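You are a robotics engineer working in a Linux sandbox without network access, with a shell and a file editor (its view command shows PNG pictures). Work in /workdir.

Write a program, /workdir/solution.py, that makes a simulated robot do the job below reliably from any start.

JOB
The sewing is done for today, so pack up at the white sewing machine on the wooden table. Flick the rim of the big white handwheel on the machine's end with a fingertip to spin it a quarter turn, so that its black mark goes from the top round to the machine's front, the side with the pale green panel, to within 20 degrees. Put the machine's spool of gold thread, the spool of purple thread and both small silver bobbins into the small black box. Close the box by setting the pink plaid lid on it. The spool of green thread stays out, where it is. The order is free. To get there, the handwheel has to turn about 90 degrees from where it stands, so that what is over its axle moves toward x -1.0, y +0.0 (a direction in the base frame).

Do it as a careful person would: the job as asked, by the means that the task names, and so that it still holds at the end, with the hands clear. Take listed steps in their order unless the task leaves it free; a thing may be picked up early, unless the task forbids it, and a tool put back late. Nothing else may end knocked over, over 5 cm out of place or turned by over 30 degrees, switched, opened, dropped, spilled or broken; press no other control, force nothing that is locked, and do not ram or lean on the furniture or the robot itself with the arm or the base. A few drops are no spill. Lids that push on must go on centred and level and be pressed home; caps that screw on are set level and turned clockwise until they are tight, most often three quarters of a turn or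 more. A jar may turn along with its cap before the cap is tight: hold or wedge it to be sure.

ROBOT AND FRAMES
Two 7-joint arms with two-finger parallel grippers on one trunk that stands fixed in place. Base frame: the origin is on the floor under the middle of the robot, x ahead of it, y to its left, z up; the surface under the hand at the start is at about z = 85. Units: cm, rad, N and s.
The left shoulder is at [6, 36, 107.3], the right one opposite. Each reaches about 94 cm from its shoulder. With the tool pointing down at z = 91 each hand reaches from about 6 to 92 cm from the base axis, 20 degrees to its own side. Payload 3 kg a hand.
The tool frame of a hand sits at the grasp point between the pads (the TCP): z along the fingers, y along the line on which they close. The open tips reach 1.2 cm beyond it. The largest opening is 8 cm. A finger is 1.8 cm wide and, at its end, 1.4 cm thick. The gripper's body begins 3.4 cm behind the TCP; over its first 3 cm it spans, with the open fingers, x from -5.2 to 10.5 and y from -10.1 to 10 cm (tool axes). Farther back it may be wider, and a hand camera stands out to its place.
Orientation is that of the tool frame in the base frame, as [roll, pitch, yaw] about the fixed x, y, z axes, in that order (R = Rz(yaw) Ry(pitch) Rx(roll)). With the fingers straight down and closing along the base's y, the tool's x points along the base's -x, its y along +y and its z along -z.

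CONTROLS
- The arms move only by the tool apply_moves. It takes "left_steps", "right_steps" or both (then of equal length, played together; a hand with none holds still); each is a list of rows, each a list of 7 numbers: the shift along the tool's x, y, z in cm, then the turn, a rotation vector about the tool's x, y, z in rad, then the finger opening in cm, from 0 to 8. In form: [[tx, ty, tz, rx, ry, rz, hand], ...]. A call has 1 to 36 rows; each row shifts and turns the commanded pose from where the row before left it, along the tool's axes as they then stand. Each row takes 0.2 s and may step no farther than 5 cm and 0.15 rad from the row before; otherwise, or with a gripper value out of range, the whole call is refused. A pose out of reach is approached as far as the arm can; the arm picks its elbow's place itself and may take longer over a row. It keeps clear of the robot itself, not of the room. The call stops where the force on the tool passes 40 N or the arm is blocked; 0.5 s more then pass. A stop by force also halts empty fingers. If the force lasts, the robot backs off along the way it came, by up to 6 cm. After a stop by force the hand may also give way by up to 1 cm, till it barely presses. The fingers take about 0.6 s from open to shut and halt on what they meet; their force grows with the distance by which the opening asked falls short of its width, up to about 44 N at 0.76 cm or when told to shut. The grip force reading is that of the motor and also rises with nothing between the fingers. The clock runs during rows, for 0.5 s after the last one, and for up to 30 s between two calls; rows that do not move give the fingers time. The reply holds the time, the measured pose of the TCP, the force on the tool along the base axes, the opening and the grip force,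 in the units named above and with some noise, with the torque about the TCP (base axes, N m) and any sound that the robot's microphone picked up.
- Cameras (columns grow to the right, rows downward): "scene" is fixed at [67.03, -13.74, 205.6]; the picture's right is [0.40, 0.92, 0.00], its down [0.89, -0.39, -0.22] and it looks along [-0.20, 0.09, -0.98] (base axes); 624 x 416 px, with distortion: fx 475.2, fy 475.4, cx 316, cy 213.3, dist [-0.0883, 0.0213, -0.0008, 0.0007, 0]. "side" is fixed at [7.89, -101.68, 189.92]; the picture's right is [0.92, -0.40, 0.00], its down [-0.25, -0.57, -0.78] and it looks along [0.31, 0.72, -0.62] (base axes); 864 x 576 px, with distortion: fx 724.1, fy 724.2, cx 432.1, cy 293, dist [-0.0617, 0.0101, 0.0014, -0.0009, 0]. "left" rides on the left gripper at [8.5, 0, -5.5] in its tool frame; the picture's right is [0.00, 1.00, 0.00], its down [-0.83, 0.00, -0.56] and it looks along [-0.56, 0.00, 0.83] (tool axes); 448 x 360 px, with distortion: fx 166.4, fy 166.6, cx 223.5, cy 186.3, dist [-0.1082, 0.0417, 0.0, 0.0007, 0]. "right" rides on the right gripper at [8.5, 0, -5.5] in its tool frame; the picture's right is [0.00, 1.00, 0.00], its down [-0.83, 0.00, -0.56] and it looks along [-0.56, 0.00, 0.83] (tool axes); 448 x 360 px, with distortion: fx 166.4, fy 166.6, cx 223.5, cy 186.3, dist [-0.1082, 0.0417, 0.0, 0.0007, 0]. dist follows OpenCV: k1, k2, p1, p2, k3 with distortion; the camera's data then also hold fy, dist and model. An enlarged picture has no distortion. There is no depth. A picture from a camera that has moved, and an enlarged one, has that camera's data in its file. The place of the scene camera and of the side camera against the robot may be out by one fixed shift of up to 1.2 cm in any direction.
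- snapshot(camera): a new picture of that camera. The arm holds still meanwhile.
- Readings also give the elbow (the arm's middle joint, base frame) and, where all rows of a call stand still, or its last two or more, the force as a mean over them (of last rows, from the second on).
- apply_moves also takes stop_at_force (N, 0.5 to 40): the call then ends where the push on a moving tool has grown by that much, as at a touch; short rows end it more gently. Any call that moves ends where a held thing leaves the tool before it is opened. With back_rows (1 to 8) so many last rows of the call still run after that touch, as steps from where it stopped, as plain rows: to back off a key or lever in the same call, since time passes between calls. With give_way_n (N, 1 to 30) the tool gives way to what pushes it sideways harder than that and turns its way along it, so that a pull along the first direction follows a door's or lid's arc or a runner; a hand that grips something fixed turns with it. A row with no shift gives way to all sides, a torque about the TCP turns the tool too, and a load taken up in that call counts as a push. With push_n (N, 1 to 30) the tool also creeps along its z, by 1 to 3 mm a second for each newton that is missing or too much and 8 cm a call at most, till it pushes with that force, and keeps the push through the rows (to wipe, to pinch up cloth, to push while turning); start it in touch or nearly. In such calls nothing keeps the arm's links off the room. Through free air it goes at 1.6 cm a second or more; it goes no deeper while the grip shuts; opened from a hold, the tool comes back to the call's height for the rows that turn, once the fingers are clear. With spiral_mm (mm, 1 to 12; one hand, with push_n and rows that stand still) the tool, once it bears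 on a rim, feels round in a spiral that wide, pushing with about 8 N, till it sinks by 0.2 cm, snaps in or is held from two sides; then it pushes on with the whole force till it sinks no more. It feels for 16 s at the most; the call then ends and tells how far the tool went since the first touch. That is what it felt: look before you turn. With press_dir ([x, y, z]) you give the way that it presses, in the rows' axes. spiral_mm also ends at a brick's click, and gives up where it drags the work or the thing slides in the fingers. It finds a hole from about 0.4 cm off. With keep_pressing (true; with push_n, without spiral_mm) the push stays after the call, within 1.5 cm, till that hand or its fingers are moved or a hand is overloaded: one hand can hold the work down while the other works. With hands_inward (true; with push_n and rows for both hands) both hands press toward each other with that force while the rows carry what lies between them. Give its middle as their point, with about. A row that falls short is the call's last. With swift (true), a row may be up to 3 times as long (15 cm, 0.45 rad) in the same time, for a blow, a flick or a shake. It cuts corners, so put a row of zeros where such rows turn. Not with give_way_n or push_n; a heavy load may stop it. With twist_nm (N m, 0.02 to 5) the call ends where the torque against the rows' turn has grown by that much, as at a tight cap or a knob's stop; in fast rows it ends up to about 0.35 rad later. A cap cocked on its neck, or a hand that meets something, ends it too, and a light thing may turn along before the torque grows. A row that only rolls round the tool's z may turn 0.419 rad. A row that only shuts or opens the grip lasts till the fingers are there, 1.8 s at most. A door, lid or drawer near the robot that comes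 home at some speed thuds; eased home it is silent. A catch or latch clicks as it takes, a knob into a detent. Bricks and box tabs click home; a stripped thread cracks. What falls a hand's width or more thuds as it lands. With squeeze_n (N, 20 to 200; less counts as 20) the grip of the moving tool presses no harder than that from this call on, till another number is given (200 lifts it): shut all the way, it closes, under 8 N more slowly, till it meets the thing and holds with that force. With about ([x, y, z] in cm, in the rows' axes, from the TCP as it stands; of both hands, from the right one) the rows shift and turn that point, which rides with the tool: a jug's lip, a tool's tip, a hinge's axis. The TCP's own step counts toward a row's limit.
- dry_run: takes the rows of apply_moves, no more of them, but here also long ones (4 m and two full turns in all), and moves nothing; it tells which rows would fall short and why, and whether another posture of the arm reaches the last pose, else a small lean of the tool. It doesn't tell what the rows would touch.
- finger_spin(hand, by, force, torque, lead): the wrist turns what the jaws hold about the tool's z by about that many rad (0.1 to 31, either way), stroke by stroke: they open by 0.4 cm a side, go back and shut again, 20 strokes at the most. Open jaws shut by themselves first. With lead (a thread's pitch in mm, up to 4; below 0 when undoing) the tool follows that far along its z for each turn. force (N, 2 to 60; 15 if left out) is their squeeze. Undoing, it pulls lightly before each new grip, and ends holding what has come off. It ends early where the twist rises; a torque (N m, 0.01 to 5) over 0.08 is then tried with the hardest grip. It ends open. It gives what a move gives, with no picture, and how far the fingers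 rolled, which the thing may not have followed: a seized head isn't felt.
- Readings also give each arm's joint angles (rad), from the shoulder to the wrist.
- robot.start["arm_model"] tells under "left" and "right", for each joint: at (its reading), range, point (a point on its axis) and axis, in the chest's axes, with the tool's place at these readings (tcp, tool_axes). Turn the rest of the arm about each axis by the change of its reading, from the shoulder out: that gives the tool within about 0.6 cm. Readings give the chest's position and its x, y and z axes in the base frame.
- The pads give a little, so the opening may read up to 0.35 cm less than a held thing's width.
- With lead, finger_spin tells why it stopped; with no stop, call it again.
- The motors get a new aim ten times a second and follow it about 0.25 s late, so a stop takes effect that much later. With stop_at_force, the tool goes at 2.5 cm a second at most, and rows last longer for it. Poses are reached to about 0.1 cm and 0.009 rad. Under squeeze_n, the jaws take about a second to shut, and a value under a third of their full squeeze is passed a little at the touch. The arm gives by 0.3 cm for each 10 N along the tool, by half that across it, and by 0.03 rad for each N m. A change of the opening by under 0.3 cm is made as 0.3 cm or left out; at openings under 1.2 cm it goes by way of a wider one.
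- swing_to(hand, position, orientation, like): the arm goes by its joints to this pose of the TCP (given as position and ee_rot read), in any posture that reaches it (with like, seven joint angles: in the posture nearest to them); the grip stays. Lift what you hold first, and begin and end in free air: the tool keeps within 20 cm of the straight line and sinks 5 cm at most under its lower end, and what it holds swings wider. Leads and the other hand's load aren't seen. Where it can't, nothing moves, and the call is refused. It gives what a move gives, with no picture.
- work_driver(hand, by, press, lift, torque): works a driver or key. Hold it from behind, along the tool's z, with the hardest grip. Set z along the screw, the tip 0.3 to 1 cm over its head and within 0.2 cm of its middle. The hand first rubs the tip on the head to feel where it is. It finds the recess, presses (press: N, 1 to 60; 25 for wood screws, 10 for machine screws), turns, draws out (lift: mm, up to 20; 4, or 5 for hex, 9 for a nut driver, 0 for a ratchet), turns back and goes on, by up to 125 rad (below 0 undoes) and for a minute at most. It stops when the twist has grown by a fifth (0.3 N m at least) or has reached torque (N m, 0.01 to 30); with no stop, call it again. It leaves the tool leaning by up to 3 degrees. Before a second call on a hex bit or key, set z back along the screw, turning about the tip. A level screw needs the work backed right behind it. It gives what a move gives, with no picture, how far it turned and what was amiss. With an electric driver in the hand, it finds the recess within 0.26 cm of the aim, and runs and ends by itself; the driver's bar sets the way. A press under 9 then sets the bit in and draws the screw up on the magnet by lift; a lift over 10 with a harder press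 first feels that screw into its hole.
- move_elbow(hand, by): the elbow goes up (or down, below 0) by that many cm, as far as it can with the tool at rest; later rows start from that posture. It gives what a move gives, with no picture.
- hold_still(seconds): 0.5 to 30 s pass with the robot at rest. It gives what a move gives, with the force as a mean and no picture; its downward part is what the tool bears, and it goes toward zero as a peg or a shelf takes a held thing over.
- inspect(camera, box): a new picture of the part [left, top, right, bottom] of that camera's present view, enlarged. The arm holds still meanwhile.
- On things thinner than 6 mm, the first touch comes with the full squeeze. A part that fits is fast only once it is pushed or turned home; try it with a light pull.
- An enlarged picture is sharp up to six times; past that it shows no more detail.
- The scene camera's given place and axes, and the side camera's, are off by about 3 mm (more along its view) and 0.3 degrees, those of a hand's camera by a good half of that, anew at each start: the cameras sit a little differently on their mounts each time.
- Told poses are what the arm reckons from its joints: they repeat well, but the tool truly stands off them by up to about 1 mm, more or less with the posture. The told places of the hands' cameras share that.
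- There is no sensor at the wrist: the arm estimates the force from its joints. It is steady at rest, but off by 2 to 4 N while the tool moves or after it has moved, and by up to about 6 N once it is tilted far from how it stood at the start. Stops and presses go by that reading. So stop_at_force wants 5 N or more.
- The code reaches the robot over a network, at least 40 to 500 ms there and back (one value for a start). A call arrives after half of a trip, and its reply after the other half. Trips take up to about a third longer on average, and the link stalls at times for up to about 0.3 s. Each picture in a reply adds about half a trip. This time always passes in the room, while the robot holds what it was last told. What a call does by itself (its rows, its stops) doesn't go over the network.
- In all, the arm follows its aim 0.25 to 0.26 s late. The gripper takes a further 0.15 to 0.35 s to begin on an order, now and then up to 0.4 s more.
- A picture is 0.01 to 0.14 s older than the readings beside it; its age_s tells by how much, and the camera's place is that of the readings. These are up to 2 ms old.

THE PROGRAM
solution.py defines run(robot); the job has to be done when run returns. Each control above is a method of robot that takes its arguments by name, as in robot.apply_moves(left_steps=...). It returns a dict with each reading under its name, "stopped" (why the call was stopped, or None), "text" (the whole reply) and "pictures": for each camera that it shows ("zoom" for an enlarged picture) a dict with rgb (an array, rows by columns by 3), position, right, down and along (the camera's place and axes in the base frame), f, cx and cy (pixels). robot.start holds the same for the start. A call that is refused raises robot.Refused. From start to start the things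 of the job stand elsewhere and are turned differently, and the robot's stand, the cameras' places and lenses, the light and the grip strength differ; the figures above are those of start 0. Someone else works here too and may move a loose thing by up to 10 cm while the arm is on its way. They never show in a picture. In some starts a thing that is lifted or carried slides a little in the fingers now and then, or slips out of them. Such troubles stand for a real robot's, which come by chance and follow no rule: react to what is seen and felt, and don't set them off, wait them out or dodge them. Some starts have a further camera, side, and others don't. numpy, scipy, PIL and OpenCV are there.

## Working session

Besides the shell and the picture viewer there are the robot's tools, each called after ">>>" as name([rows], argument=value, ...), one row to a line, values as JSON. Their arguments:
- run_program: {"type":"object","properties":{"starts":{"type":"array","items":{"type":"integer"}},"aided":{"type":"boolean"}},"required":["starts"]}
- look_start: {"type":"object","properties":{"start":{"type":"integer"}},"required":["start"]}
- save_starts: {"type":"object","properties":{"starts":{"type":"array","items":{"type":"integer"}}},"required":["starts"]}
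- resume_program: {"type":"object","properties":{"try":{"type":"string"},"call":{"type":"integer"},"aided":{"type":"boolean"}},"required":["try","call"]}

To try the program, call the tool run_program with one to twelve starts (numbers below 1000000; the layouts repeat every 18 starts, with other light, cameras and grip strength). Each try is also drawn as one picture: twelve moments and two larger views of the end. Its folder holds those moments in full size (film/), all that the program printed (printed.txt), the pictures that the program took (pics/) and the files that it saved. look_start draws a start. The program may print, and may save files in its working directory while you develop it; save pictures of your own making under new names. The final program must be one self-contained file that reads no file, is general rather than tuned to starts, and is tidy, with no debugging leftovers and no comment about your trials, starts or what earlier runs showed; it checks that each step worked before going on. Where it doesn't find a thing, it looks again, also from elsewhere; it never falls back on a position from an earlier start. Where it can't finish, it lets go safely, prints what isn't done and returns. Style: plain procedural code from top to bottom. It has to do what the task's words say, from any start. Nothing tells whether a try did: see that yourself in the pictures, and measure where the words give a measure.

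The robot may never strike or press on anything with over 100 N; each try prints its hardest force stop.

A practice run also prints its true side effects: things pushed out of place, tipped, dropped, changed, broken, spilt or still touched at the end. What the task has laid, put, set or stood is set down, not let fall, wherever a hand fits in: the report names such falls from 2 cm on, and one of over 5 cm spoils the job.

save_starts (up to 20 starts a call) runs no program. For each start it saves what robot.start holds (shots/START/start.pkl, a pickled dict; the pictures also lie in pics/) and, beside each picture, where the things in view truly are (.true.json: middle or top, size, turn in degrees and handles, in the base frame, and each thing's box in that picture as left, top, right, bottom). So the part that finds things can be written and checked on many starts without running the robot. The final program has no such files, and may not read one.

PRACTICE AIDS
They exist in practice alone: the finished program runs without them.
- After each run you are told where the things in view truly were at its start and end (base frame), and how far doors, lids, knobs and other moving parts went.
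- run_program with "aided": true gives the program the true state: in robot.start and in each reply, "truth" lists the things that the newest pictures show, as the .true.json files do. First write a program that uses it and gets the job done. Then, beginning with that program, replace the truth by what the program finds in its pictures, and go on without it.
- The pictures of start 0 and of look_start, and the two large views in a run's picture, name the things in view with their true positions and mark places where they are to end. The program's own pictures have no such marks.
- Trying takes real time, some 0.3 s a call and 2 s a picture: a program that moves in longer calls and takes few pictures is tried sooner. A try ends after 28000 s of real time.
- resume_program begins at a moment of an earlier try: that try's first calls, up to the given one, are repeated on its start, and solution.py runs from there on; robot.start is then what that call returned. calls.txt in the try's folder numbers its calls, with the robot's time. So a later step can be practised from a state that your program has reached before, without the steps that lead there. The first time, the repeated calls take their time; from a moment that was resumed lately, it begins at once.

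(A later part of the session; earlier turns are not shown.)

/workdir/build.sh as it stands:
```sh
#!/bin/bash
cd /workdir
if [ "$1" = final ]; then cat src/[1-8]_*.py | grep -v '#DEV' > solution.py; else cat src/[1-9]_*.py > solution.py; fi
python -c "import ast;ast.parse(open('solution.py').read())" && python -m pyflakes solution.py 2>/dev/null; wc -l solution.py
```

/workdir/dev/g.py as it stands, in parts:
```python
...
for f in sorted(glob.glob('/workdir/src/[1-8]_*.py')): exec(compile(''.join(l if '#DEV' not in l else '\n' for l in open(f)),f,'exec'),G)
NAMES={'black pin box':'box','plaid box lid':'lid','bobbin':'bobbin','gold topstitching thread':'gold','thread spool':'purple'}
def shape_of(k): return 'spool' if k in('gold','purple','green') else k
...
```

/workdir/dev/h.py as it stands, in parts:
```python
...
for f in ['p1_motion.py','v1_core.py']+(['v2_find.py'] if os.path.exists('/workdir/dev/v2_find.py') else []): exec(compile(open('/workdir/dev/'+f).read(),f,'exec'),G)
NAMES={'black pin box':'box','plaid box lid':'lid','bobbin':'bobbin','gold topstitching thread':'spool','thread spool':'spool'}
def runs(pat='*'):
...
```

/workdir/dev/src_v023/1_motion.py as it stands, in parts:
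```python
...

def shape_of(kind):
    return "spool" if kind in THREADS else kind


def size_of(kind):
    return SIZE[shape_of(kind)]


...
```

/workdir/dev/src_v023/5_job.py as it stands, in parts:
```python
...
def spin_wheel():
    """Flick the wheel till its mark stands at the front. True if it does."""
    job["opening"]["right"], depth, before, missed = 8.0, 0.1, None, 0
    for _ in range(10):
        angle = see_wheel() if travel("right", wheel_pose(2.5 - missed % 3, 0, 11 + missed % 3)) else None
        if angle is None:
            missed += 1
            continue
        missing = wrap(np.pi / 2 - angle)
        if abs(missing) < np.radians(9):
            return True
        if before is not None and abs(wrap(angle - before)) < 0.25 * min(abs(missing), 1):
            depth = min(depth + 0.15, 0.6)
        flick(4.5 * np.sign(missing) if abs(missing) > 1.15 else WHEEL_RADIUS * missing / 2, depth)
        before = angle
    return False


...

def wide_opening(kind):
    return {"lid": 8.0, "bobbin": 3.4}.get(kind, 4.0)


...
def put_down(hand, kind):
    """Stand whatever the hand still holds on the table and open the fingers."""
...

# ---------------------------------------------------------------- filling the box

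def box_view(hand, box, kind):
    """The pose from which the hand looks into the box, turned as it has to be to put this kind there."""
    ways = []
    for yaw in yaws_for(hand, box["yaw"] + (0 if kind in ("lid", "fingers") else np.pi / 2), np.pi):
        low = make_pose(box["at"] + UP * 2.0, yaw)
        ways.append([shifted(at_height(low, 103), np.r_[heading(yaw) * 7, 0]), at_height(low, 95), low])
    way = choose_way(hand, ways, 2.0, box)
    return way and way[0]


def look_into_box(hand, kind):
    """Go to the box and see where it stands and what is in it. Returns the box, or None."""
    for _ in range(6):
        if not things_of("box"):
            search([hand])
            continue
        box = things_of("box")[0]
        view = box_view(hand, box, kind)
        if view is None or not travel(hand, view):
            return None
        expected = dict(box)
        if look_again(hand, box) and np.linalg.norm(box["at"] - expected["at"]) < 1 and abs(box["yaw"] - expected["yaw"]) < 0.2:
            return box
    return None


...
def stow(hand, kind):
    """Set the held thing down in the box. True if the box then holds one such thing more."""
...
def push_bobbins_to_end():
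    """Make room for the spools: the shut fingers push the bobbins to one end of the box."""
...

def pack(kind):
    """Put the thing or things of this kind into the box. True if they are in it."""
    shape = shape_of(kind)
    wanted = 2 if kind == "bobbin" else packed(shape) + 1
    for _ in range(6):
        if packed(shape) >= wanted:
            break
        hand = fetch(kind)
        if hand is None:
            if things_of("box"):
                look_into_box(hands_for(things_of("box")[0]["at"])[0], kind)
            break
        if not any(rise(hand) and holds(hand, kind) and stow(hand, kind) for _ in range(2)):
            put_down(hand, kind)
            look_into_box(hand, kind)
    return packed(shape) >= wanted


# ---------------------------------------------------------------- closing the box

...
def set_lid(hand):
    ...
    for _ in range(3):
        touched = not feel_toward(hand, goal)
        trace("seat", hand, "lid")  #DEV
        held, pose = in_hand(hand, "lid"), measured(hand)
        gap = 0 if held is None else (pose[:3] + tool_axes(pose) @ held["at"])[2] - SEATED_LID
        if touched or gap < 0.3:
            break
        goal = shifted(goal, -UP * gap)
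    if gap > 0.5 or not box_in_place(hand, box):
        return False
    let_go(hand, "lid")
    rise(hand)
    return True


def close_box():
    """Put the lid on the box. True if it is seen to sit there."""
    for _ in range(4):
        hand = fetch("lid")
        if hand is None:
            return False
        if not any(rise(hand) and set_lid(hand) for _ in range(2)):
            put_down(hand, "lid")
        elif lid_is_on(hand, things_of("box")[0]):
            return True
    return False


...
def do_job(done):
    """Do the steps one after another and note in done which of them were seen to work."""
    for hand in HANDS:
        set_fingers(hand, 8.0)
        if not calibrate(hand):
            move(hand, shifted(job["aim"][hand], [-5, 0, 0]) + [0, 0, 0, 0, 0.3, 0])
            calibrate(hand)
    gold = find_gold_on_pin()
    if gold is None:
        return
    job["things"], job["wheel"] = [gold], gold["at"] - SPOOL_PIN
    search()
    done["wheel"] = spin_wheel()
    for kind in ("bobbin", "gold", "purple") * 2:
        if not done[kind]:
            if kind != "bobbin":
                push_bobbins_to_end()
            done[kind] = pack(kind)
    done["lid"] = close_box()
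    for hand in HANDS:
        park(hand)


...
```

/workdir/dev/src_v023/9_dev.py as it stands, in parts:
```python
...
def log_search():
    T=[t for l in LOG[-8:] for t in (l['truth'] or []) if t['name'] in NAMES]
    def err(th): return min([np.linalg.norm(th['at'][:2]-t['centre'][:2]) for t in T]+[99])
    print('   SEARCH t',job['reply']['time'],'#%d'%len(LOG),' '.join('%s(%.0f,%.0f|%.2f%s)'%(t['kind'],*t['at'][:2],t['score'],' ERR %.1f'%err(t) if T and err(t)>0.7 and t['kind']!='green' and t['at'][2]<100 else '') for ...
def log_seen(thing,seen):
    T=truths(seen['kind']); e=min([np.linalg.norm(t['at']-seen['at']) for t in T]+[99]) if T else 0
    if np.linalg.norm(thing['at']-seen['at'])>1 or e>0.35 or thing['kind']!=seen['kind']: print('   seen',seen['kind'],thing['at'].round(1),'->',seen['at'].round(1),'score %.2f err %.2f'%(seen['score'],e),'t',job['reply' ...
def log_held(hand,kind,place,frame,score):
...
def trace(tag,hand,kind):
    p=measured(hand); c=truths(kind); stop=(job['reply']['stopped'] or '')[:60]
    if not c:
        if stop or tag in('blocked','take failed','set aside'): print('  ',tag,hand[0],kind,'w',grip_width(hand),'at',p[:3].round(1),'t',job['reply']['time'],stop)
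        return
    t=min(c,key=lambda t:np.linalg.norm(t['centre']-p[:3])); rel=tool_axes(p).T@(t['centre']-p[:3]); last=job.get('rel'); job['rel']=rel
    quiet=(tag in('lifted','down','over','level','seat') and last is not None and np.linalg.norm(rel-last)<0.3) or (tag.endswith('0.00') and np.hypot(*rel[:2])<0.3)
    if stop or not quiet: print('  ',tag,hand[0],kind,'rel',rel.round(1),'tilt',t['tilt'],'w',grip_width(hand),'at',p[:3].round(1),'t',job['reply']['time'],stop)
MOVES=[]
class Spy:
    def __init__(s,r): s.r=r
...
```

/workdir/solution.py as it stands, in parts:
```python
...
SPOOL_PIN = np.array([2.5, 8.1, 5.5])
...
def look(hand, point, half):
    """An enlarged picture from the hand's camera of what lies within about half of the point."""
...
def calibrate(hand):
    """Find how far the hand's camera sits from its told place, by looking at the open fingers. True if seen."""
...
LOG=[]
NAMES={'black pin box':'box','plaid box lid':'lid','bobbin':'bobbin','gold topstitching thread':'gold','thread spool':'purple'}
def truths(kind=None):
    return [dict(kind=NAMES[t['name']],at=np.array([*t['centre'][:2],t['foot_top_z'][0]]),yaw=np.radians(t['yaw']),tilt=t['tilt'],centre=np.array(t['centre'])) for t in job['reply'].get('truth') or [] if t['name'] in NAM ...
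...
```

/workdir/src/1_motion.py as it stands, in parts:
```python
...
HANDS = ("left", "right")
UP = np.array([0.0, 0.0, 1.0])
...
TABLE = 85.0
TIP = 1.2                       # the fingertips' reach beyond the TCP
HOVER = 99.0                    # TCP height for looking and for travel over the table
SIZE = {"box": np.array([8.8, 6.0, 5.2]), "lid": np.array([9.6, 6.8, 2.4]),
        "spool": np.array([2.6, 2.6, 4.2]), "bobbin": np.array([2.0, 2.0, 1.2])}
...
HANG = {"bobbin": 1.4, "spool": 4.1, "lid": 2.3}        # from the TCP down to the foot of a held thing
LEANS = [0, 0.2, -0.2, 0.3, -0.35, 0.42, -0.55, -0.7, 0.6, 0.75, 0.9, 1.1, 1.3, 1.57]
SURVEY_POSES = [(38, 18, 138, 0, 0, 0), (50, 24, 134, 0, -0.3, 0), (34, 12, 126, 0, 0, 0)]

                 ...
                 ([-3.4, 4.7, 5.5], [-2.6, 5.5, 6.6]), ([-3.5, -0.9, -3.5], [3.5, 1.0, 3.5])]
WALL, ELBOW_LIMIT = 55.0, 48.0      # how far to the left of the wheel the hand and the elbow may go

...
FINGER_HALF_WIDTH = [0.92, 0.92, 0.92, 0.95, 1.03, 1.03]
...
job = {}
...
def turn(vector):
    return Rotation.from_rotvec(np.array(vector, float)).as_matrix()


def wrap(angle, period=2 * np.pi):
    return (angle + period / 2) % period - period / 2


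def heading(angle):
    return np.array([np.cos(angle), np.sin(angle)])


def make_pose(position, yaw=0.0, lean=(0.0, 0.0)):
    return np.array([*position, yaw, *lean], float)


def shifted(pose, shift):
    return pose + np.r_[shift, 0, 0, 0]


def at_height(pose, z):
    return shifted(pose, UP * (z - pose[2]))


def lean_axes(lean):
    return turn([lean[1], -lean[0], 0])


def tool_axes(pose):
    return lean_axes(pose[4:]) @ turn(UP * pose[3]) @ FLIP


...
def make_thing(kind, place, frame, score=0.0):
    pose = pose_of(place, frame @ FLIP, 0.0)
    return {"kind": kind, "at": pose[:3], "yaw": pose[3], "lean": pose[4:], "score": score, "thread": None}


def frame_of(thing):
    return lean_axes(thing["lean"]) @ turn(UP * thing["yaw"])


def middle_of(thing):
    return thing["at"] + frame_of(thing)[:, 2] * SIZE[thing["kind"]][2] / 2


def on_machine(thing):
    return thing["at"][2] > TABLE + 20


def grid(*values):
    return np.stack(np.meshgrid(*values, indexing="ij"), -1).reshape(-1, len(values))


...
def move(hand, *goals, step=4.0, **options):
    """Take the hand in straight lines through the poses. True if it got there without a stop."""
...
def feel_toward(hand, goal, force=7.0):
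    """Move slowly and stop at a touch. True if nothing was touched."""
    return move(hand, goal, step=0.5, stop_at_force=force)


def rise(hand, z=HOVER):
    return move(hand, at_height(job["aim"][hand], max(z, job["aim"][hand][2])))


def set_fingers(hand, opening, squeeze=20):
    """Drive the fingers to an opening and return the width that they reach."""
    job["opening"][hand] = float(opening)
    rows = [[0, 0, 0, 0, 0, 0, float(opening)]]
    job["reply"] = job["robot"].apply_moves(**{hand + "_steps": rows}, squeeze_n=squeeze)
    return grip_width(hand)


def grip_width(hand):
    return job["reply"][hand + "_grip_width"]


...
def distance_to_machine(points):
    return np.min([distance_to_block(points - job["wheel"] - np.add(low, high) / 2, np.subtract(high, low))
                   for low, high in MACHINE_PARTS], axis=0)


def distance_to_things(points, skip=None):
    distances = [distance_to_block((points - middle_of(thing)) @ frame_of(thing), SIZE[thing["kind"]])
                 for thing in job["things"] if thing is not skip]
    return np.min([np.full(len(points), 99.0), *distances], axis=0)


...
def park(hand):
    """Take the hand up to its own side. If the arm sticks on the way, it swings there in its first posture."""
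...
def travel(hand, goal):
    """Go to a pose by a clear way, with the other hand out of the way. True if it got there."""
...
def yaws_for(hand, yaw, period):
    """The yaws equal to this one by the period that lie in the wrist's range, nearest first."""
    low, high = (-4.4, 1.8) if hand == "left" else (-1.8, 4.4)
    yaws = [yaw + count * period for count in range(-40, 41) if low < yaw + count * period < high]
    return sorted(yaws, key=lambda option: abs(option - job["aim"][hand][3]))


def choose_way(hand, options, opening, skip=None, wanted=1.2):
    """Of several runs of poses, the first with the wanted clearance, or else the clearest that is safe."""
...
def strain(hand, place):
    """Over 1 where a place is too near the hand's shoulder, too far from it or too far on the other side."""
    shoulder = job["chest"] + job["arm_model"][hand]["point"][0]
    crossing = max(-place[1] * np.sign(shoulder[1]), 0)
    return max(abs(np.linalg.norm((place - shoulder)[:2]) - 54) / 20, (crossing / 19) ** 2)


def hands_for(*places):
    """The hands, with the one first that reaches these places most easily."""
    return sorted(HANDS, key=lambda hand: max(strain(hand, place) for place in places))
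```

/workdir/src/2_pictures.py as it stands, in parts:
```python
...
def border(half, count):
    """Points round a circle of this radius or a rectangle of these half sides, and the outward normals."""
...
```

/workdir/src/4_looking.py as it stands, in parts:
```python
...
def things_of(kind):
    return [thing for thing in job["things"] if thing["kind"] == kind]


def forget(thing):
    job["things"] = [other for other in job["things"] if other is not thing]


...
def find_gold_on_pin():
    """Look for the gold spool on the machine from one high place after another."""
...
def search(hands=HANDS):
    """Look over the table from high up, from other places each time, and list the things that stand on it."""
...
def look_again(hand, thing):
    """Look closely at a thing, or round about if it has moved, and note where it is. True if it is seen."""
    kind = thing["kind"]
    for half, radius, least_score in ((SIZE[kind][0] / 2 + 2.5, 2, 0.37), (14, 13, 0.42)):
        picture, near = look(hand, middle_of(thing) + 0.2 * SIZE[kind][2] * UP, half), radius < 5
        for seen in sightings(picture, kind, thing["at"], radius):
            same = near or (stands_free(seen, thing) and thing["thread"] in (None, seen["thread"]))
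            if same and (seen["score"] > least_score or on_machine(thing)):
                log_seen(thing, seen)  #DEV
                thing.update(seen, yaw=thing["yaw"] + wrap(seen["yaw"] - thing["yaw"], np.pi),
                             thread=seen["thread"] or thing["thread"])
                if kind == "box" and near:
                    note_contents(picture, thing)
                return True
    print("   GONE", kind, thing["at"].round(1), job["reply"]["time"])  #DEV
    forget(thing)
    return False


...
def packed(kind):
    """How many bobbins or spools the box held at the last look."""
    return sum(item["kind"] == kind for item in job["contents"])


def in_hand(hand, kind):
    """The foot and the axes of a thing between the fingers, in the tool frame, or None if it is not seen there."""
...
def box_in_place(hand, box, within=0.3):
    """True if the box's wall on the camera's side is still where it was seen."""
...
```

```bash
cd /workdir && python - <<'EOF'
def sub(f,a,b):
    s=open(f).read(); assert s.count(a)==1,(f,a,s.count(a))
    open(f,'w').write(s.replace(a,b))
def between(f,a,b,new):
    s=open(f).read(); i=s.index(a); j=s.index(b,i) if b else len(s); open(f,'w').write(s[:i]+new+s[j:])
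f='src/1_motion.py'
sub(f,'LEANS = [0, 0.2, -0.2, 0.3, -0.35, 0.42, -0.55, -0.7, 0.6, 0.75, 0.9, 1.1, 1.3, 1.57]','''OPENING = {"bobbin": 3.4, "spool": 4.0, "lid": 8.0}     # of the fingers round a thing that they are to grip
LEANS = [0, 0.2, -0.2, 0.3, -0.35, 0.42, -0.55, -0.7]''')
sub(f,'''def on_machine(thing):''','''def half_height(kind, tilt):
    """How high the middle of a spool or a bobbin with this tilt is over its lowest point."""
    return (SIZE[kind][2] * abs(np.cos(tilt)) + SIZE[kind][1] * abs(np.sin(tilt))) / 2


def on_machine(thing):''')
f='src/5_job.py'
sub(f,'= 8.0, 0.1, None, 0','= 8.0, 0.06, None, 0')
between(f,'def wide_opening','# ---------------------------------------------------------------- filling','''def slant_of(thing, pose):
    """How far the fingertips in this pose lean away from the camera against the thing's own axis."""
    across, _, along = frame_of(thing)[:, 2] @ tool_axes(pose)
    return wrap(np.arctan2(across, along), np.pi)


def grip_pose(thing, yaw, lean):
    """The pose in which the fingers hold a thing; the tips lean away from the camera by lean."""
    kind, axis = thing["kind"], frame_of(thing)[:, 2]
    if kind == "lid":
        return make_pose(thing["at"] + axis * HANG[kind], yaw, thing["lean"] + lean * heading(yaw))
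    pose = make_pose(middle_of(thing), yaw, lean * heading(yaw))
    lowest = pose[2] - half_height(kind, np.arccos(axis[2]))
    if kind == "spool":
        upper_end = -np.sign(axis @ tool_axes(pose)[:, 2]) * axis
        pose = shifted(pose, upper_end * (HANG[kind] - SIZE[kind][2] / 2 - 0.9 * abs(slant_of(thing, pose))))
    lift = lowest + 0.2 + TIP * np.cos(lean) + FINGER_HALF_WIDTH[0] * abs(np.sin(lean)) - pose[2]
    return shifted(pose, max(lift, 0) * np.r_[-pose[4:], 1])


def grip_ways(hand, thing, most_slant):
    """Runs of three poses to look at a thing from, to stand ready and to grip it, the squarest grips first."""
    if thing["kind"] == "lid":
        yaws = yaws_for(hand, thing["yaw"], np.pi)
    elif thing["lean"].any():
        yaws = yaws_for(hand, np.arctan2(*thing["lean"][::-1]), np.pi)
    else:
        yaws = yaws_for(hand, 0, np.pi / 12)

    def cost(grip):
        failed = sum(abs(wrap(grip[3] - yaw, np.pi)) < 0.6 for yaw in thing["failed yaws"])
        return round(abs(slant_of(thing, grip)), 2) + failed

    for grip in sorted((grip_pose(thing, yaw, lean) for lean in LEANS for yaw in yaws), key=cost):
        if abs(slant_of(thing, grip)) <= most_slant:
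            back = UP if on_machine(thing) else -tool_axes(grip)[:, 2]
            far = max((HOVER - grip[2]) / back[2], 9)
            yield [shifted(grip, back * far), shifted(grip, back * 4), grip]


def way_to_grip(hand, thing, most_slant=np.pi):
    return choose_way(hand, grip_ways(hand, thing, most_slant), OPENING[thing["kind"]], thing)


def holds(hand, kind):
    if kind == "lid":
        return in_hand(hand, kind) is not None
    return abs(grip_width(hand) - SIZE[kind][0] + 0.1) < 0.35


def let_go(hand, kind):
    set_fingers(hand, OPENING[kind])


def approach(hand, thing, most_slant):
    """Bring the open fingers right over a thing, looking at it on the way. Returns the way to it, or None."""
    job["opening"][hand], stage = OPENING[thing["kind"]], 0
    for _ in range(8):
        way = way_to_grip(hand, thing, most_slant)
        if way is None or thing["thread"] == "green":
            break
        miss = way[max(stage - 1, 0)] - job["aim"][hand]
        if stage and (np.linalg.norm(miss[:3]) > 1.2 or np.linalg.norm(miss[3:]) > 0.3):
            stage = 0
            rise(hand, way[0][2])
        if stage == 2:
            return way if thing["thread"] or thing["kind"] != "spool" else None
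        if not (move(hand, way[1]) if stage else travel(hand, way[0])) or not look_again(hand, thing):
            break
        stage += 1
    rise(hand, max(HOVER, thing["at"][2] + 12))
    return None


def close_fingers(hand, kind):
    """Close the fingers on a thing. The soft lid is only just touched, since it has to keep its width."""
    if kind != "lid":
        set_fingers(hand, 0.0)
        return holds(hand, kind)
    for opening in (6.7, 6.72, 6.75, 6.78):
        set_fingers(hand, 7.1)
        set_fingers(hand, opening)
        job["reply"] = job["robot"].hold_still(seconds=1.0)
        if grip_width(hand) > 6.65:
            return True
        print("   lid width", grip_width(hand))  #DEV
        let_go(hand, kind)
    return False


def take(hand, thing, most_slant):
    """Grip a thing and lift it. True if the hand then holds it."""
    kind, way = thing["kind"], approach(hand, thing, most_slant)
    if way is None:
        return False
    if move(hand, way[1]):
        feel_toward(hand, way[2])
    grip = job["aim"][hand]
    if np.linalg.norm(grip[:3] - way[2][:3]) < 0.6 and close_fingers(hand, kind):
        trace("gripped yaw %.1f slant %.2f" % (way[2][3], slant_of(thing, way[2])), hand, kind)  #DEV
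        job["held"] = dict(thing, slant=slant_of(thing, way[2]), grip=(grip[:3] - middle_of(thing)) @ tool_axes(grip))
        forget(thing)
        move(hand, way[1], step=2.0)
        move(hand, way[0])
        trace("lifted", hand, kind)  #DEV
        if holds(hand, kind):
            inject(hand, kind, "lifted")  #DEV
            return True
    trace("take failed", hand, kind)  #DEV
    thing["failed yaws"].append(grip[3])
    let_go(hand, kind)
    move(hand, way[0])
    return False


def ways_to_set_aside(hand):
    """Runs of three poses that stand the held thing on a free spot which both hands reach, as upright as can be."""
    held, pose = job["held"], job["aim"][hand]
    half = SIZE[held["kind"]][0] / 2
    spots = grid(np.arange(half - 44, -22 - half, 2) + job["wheel"][0], np.arange(-24, 25, 3), [TABLE])
    spots = sorted(spots[distance_to_things(spots + UP) > half + 4.5], key=lambda spot: (
        np.linalg.norm(spot[:2] - pose[:2]) + 40 * max(0.7, *[strain(either, spot) for either in HANDS])))
    for lean in dict.fromkeys(np.clip(held["slant"], -0.7, [0.6, 0.5, 0.4, 0.3, 0])):
        for spot in spots:
            end = make_pose(spot + UP * half_height(held["kind"], held["slant"] - lean), pose[3], lean * heading(pose[3]))
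            end = shifted(end, tool_axes(end) @ held["grip"])
            yield [shifted(end, UP * 9), shifted(end, UP * 2.5), end]


def set_aside(hand):
    """Stand whatever the hand holds on the table and open the fingers."""
    held, kind = job["held"], job["held"]["kind"]
    for _ in range(3):
        way = rise(hand) and holds(hand, kind) and choose_way(hand, ways_to_set_aside(hand), OPENING[kind])
        if way and travel(hand, way[0]) and holds(hand, kind) and move(hand, way[1]):
            feel_toward(hand, way[2])
            trace("set aside", hand, kind)  #DEV
            middle = way[2][:3] - tool_axes(way[2]) @ held["grip"]
            standing = make_thing(kind, np.r_[middle[:2], TABLE], turn(UP * way[2][3]))
            job["things"].append(dict(standing, thread=held["thread"]))
            break
    let_go(hand, kind)
    rise(hand)


def drag_clear(hand, thing):
    """Press on a thing that the fingers cannot get round and slide it to where they can. True if it was tried."""
    kind, place = thing["kind"], thing["at"]
    rim = place + UP + border(SIZE[kind][:2] / 2, 16)[0] @ frame_of(thing).T
    room = min(distance_to_things(rim, thing).min(), distance_to_machine(rim).min(), 1) - 0.2

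    def ways():
        for length, angle in grid([3.0, 5.0], np.arange(12) * np.pi / 6):
            shift = np.r_[length * heading(angle), 0]
            swept = np.vstack([rim + shift * part for part in (0.3, 0.6, 1)])
            if min(distance_to_things(swept, thing).min(), distance_to_machine(swept).min()) > room:
                moved = dict(thing, at=place + shift)
                if (moved["at"][0] > job["wheel"][0] + TABLE_EDGE + SIZE[kind][0] / 2
                        and choose_way(hand, grip_ways(hand, moved, np.pi), OPENING[kind] + 1.5, thing)):
                    for yaw in yaws_for(hand, 0, np.pi / 4):
                        top = make_pose(place + UP * (SIZE[kind][2] + TIP), yaw)
                        yield [at_height(top, HOVER), shifted(top, UP * 1.5), top, shifted(top, shift)]

    job["opening"][hand], way = 0.0, choose_way(hand, ways(), 0.0, thing)
    if way is None or not travel(hand, way[0]):
        return False
    if look_again(hand, thing) and np.linalg.norm(thing["at"] - place) < 0.8 and move(hand, way[1]):
        if not feel_toward(hand, shifted(way[2], -0.6 * UP), 5.0):
            trace("pressed", hand, kind)  #DEV
            move(hand, at_height(way[3], job["aim"][hand][2]), step=0.5, push_n=6.0)
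            trace("dragged", hand, kind)  #DEV
            thing["at"] = np.r_[job["aim"][hand][:2], place[2]]
    rise(hand)
    return True


def to_fetch(kind):
    """The known things of a kind that belong in or on the box, the surest and nearest first."""
    things = [thing for thing in things_of(kind) if thing["thread"] != "green"] if things_of("box") else []
    return sorted(things, key=lambda thing: (len(thing["failed yaws"]) // 2, not thing["thread"], thing["at"][0]))


def locate(kind):
    """A thing of this kind to fetch, searched for if none is known, or None."""
    if not to_fetch(kind):
        search()
    if not to_fetch(kind) and kind == "spool":
        for hand in HANDS:
            park(hand)
        job["things"] += filter(None, [find_gold_on_pin()])
    return next(iter(to_fetch(kind)), None)


def fetch(kind):
    """Get a thing of this kind into an upright hand that also reaches the box. Returns the hand, or None."""
    unseen = 0
    for attempt in range(12):
        thing = locate(kind)
        unseen += thing is None
        if unseen == len(SURVEY_POSES):
            break
        if thing is None:
            continue
        box = things_of("box")[0]
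        limit = max(1, strain(hands_for(box["at"])[0], box["at"]))
        direct = [hand for hand in hands_for(thing["at"], box["at"])
                  if strain(hand, thing["at"]) <= 1 and strain(hand, box["at"]) <= limit
                  and box_view(hand, box, kind) and way_to_grip(hand, thing, SQUARE)]
        if direct:
            hand = direct[attempt // 2 % len(direct)]
            if take(hand, thing, SQUARE):
                return hand
            continue
        hand = next((hand for hand in hands_for(thing["at"]) if way_to_grip(hand, thing)), None)
        if hand and take(hand, thing, np.pi):
            set_aside(hand)
        elif not hand and not any(drag_clear(hand, thing) for hand in hands_for(thing["at"])):
            print("   no way to reach", kind, thing["at"])  #DEV
            forget(thing)
    return None


''')
sub(f,'''    """The pose from which the hand looks into the box, turned as it has to be to put this kind there."""''','''    """Poses from where the hand looks into the box down into it, turned for putting this kind there, or None."""''')
sub(f,'''    way = choose_way(hand, ways, 2.0, box)
    return way and way[0]
''','''    return choose_way(hand, ways, 2.0, box)
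''')
sub(f,'''        if view is None or not travel(hand, view):
            return None
        expected = dict(box)
        if look_again(hand, box) and np.linalg.norm(box["at"] - expected["at"]) < 1 and abs(box["yaw"] - expected["yaw"]) < 0.2:
            return box
''','''        if view is None or not travel(hand, view[0]):
            return None
        place, yaw = box["at"], box["yaw"]
        if look_again(hand, box) and np.linalg.norm(box["at"] - place) < 1 and abs(box["yaw"] - yaw) < 0.2:
            return box
''')
s=open(f).read()
s=s.replace('size_of(kind)','SIZE[kind]').replace('shape_of(kind)','kind')
open(f,'w').write(s)
between(f,'def pack(kind)','# ---------------------------------------------------------------- closing','''def pack(kind):
    """Put the two bobbins or the two spools into the box. True if they are in it."""
    for _ in range(7):
        if packed(kind) >= 2:
            break
        if kind == "spool":
            push_bobbins_to_end()
        hand = fetch(kind)
        if hand is None:
            if things_of("box"):
                look_into_box(hands_for(things_of("box")[0]["at"])[0], kind)
            break
        if not any(rise(hand) and holds(hand, kind) and stow(hand, kind) for _ in range(2)):
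            set_aside(hand)
            look_into_box(hand, kind)
    return packed(kind) >= 2


''')
sub(f,'put_down(hand, "lid")','set_aside(hand)')
sub(f,'if gap > 0.5 or not box_in_place(hand, box):','if gap > 0.5 or not box_in_place(hand, box, 0.8):')
sub(f,'''    for kind in ("bobbin", "gold", "purple") * 2:
        if not done[kind]:
            if kind != "bobbin":
                push_bobbins_to_end()
            done[kind] = pack(kind)
''','''    for kind in ("bobbin", "spool") * 2:
        done[kind] = done[kind] or pack(kind)
''')
f='src/1_motion.py'
sub(f,'"score": score, "thread": None}','"score": score, "thread": None,\n            "failed yaws": []}')
sub(f,'SURVEY_POSES =','SQUARE = 0.12                   # the most that the fingers may slant against a thing that goes into the box\nSURVEY_POSES =')
sub(f,'WALL, ELBOW_LIMIT','TABLE_EDGE = -50.0\nWALL, ELBOW_LIMIT')
sub('src/4_looking.py','''                thing.update(seen, yaw=thing["yaw"] + wrap(seen["yaw"] - thing["yaw"], np.pi),
                             thread=seen["thread"] or thing["thread"])''','''                thing.update(at=seen["at"], yaw=thing["yaw"] + wrap(seen["yaw"] - thing["yaw"], np.pi),
                             lean=seen["lean"], thread=seen["thread"] or thing["thread"])''')
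f='src/9_dev.py'
s=open(f).read()
s=s.replace("'gold topstitching thread':'gold','thread spool':'purple'","'gold topstitching thread':'spool','thread spool':'spool'").replace('size_of(kind)','SIZE[kind]').replace('shape_of(kind)','kind')
s=s.replace("%(t['kind'],*t['at'][:2]","%(t['thread'] or t['kind'],*t['at'][:2]").replace("t['kind']!='green' and","t['thread']!='green' and")
s=s.replace("or thing['kind']!=seen['kind']: print('   seen',seen['kind'],","or thing['thread']!=seen['thread'] or seen['lean'].any(): print('   seen',seen['thread'] or seen['kind'],'lean',seen['lean'].round(2),")
s=s.replace("e=min([np.linalg.norm(t['at']-seen['at']) for t in T]+[99])","e=min([np.linalg.norm(t['centre']-middle_of(seen)) for t in T]+[99])")
s=s.replace("MOVES=[]\n","def inject(hand,kind,when): pass\nMOVES=[]\n")
open(f,'w').write(s)
EOF
./build.sh; cat > dev/t.py <<'EOF'
exec(open('/workdir/dev/g.py').read())
for k in ('spool','bobbin','lid'):
  for lean,tl in ((0,0),(0.3,0),(-0.7,0),(-0.7,-1.57),(-0.7,1.57),(0.3,0.3)):
    t=make_thing(k,np.array([0,0,85.]),lean_axes([tl,0])); t['at']=t['at']+UP*(85+half_height(k,tl)-middle_of(t)[2])
    g=grip_pose(t,0,lean); print(k,lean,tl,t['lean'],'grip-mid',g[:3]-middle_of(t),g[2].round(2),'slant %.2f'%slant_of(t,g))
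EOF
python dev/t.py
```

```text
1331 solution.py
spool 0 0 [0. 0.] grip-mid [0. 0. 2.] 89.1 slant 0.00
spool 0.3 0 [0. 0.] grip-mid [0.   0.   1.73] 88.83 slant 0.30
spool -0.7 0 [0. 0.] grip-mid [0.   0.   1.37] 88.47 slant -0.70
spool -0.7 -1.57 [-1.57  0.  ] grip-mid [ 1.5  -0.    0.41] 86.71 slant 0.87
spool -0.7 1.57 [1.57 0.  ] grip-mid [1.5  0.   0.41] 86.71 slant 0.87
spool 0.3 0.3 [0.3 0. ] grip-mid [-0.59  0.    1.91] 89.3 slant 0.00
bobbin 0 0 [0. 0.] grip-mid [0.  0.  0.8] 86.4 slant 0.00
bobbin 0.3 0 [0. 0.] grip-mid [-0.31  0.    1.02] 86.62 slant 0.30
bobbin -0.7 0 [0. 0.] grip-mid [0.78 0.   1.11] 86.71 slant -0.70
bobbin -0.7 -1.57 [-1.57  0.  ] grip-mid [0.5  0.   0.71] 86.71 slant 0.87
bobbin -0.7 1.57 [1.57 0.  ] grip-mid [0.5  0.   0.71] 86.71 slant 0.87
bobbin 0.3 0.3 [0.3 0. ] grip-mid [-0.22  0.    0.75] 86.62 slant 0.00
lid 0 0 [0. 0.] grip-mid [0.  0.  1.1] 87.3 slant 0.00
lid 0.3 0 [0. 0.] grip-mid [0.  0.  1.1] 87.3 slant 0.30
lid -0.7 0 [0. 0.] grip-mid [0.  0.  1.1] 87.3 slant -0.70
lid -0.7 -1.57 [-1.57  0.  ] grip-mid [ 1.1 -0.   0. ] 88.4 slant -0.70
lid -0.7 1.57 [1.57 0.  ] grip-mid [-1.1  0.   0. ] 88.4 slant -0.70
lid 0.3 0.3 [0.3 0. ] grip-mid [-0.33  0.    1.05] 88.2 slant 0.30
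```

```bash
cd /workdir && python - <<'EOF'
def sub(f,a,b):
    s=open(f).read(); assert s.count(a)==1,(f,a,s.count(a))
    open(f,'w').write(s.replace(a,b))
sub('src/5_job.py','''            job["things"].append(dict(standing, thread=held["thread"]))
            break
''','''            job["things"].append(dict(standing, thread=held["thread"]))
            break
    else:
        if holds(hand, kind):
            feel_toward(hand, at_height(job["aim"][hand], TABLE + HANG[kind]))
''')
EOF
cat > dev/scatter.py <<'EOF'


def drop(hand,kind,rng,spot=None,lean=None):
    W=job['wheel']
    for _ in range(60):
        at=spot if spot is not None else np.r_[W[0]+rng.uniform(-40,-19),rng.uniform(-22,12) if hand=='right' else rng.uniform(-14,22),85]
        if spot is None and distance_to_things(at[None]+UP)[0]<(9 if kind=='lid' else 4): continue
        l=-rng.uniform(0.6,1.25) if lean is None else lean
        yaw=job['aim'][hand][3]+rng.uniform(-1,1)
        p=make_pose(at+UP*rng.uniform(8,11),yaw,l*heading(yaw))
        if choose_way(hand,[[at_height(p,101),p]],4.0,None,1.5) and travel(hand,at_height(p,101)) and move(hand,p): break
    set_fingers(hand,8.0); job['reply']=job['robot'].hold_still(seconds=1.5)
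    move(hand,make_pose(np.r_[job['aim'][hand][:2],103],job['aim'][hand][3]))
    print('   DROPPED',kind,'at',p.round(1))
def do_job(done):
    rng=np.random.default_rng(int(job['robot'].start['pictures']['left']['rgb'].sum()))
    for hand in HANDS: set_fingers(hand,8.0); calibrate(hand)
    gold=find_gold_on_pin(); job['things'],job['wheel']=[gold],gold['at']-SPOOL_PIN
    search()
    for kind in ('bobbin','bobbin','spool','spool','lid'):
        hand=fetch(kind)
        if hand is None: continue
        n=len(LOG)
        drop(hand,kind,rng,lean=None if kind!='lid' else -0.3)
        look(hand,np.r_[job['aim'][hand][:2],85],16)
        T=sorted(truths(kind),key=lambda t:np.linalg.norm(t['centre']-job['aim'][hand][:3]))
        if T:
            print('   now',T[0]['centre'],T[0]['tilt'])
            job['things'].append(dict(make_thing('box' if kind=='lid' else 'spool',np.r_[T[0]['centre'][:2],85],np.eye(3)),thread='green'))
    for _ in range(3): search()
    T={}
    for l in LOG[-24:]:
        for t in l['truth'] or []:
            if t['name'] in NAMES and t['name']!='black pin box': T[tuple(np.round(t['centre']))]=t
    for t in T.values():
        c=np.array(t['centre']); print('  ',t['name'],c,t['tilt'])
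        if t['tilt']<3 and t['foot_top_z'][0]<85.2 or c[2]<80: continue
        for lean in (0,-0.7):
            for hand in hands_for(c):
                ways=[]
                for yaw in rng.permutation(yaws_for(hand,0,np.pi/6)):
                    g=make_pose(c+UP*0.8+rng.normal(0,0.2,3)*[1,1,0],yaw,lean*heading(yaw)); b=-tool_axes(g)[:,2]
                    ways.append([shifted(g,b*(HOVER-g[2])/b[2]),shifted(g,b*4)])
                job['opening'][hand]=OPENING[NAMES[t['name']]]
                way=choose_way(hand,ways,4.0)
                if way and travel(hand,way[0]):
                    close_look(hand,c,NAMES[t['name']]); move(hand,way[1]); close_look(hand,c,NAMES[t['name']]); move(hand,way[0]); break
def close_look(hand,c,kind): look(hand,c,SIZE[kind][0]/2+2.5)
EOF
./build.sh && cat dev/scatter.py >> solution.py
```

```text
1334 solution.py
```

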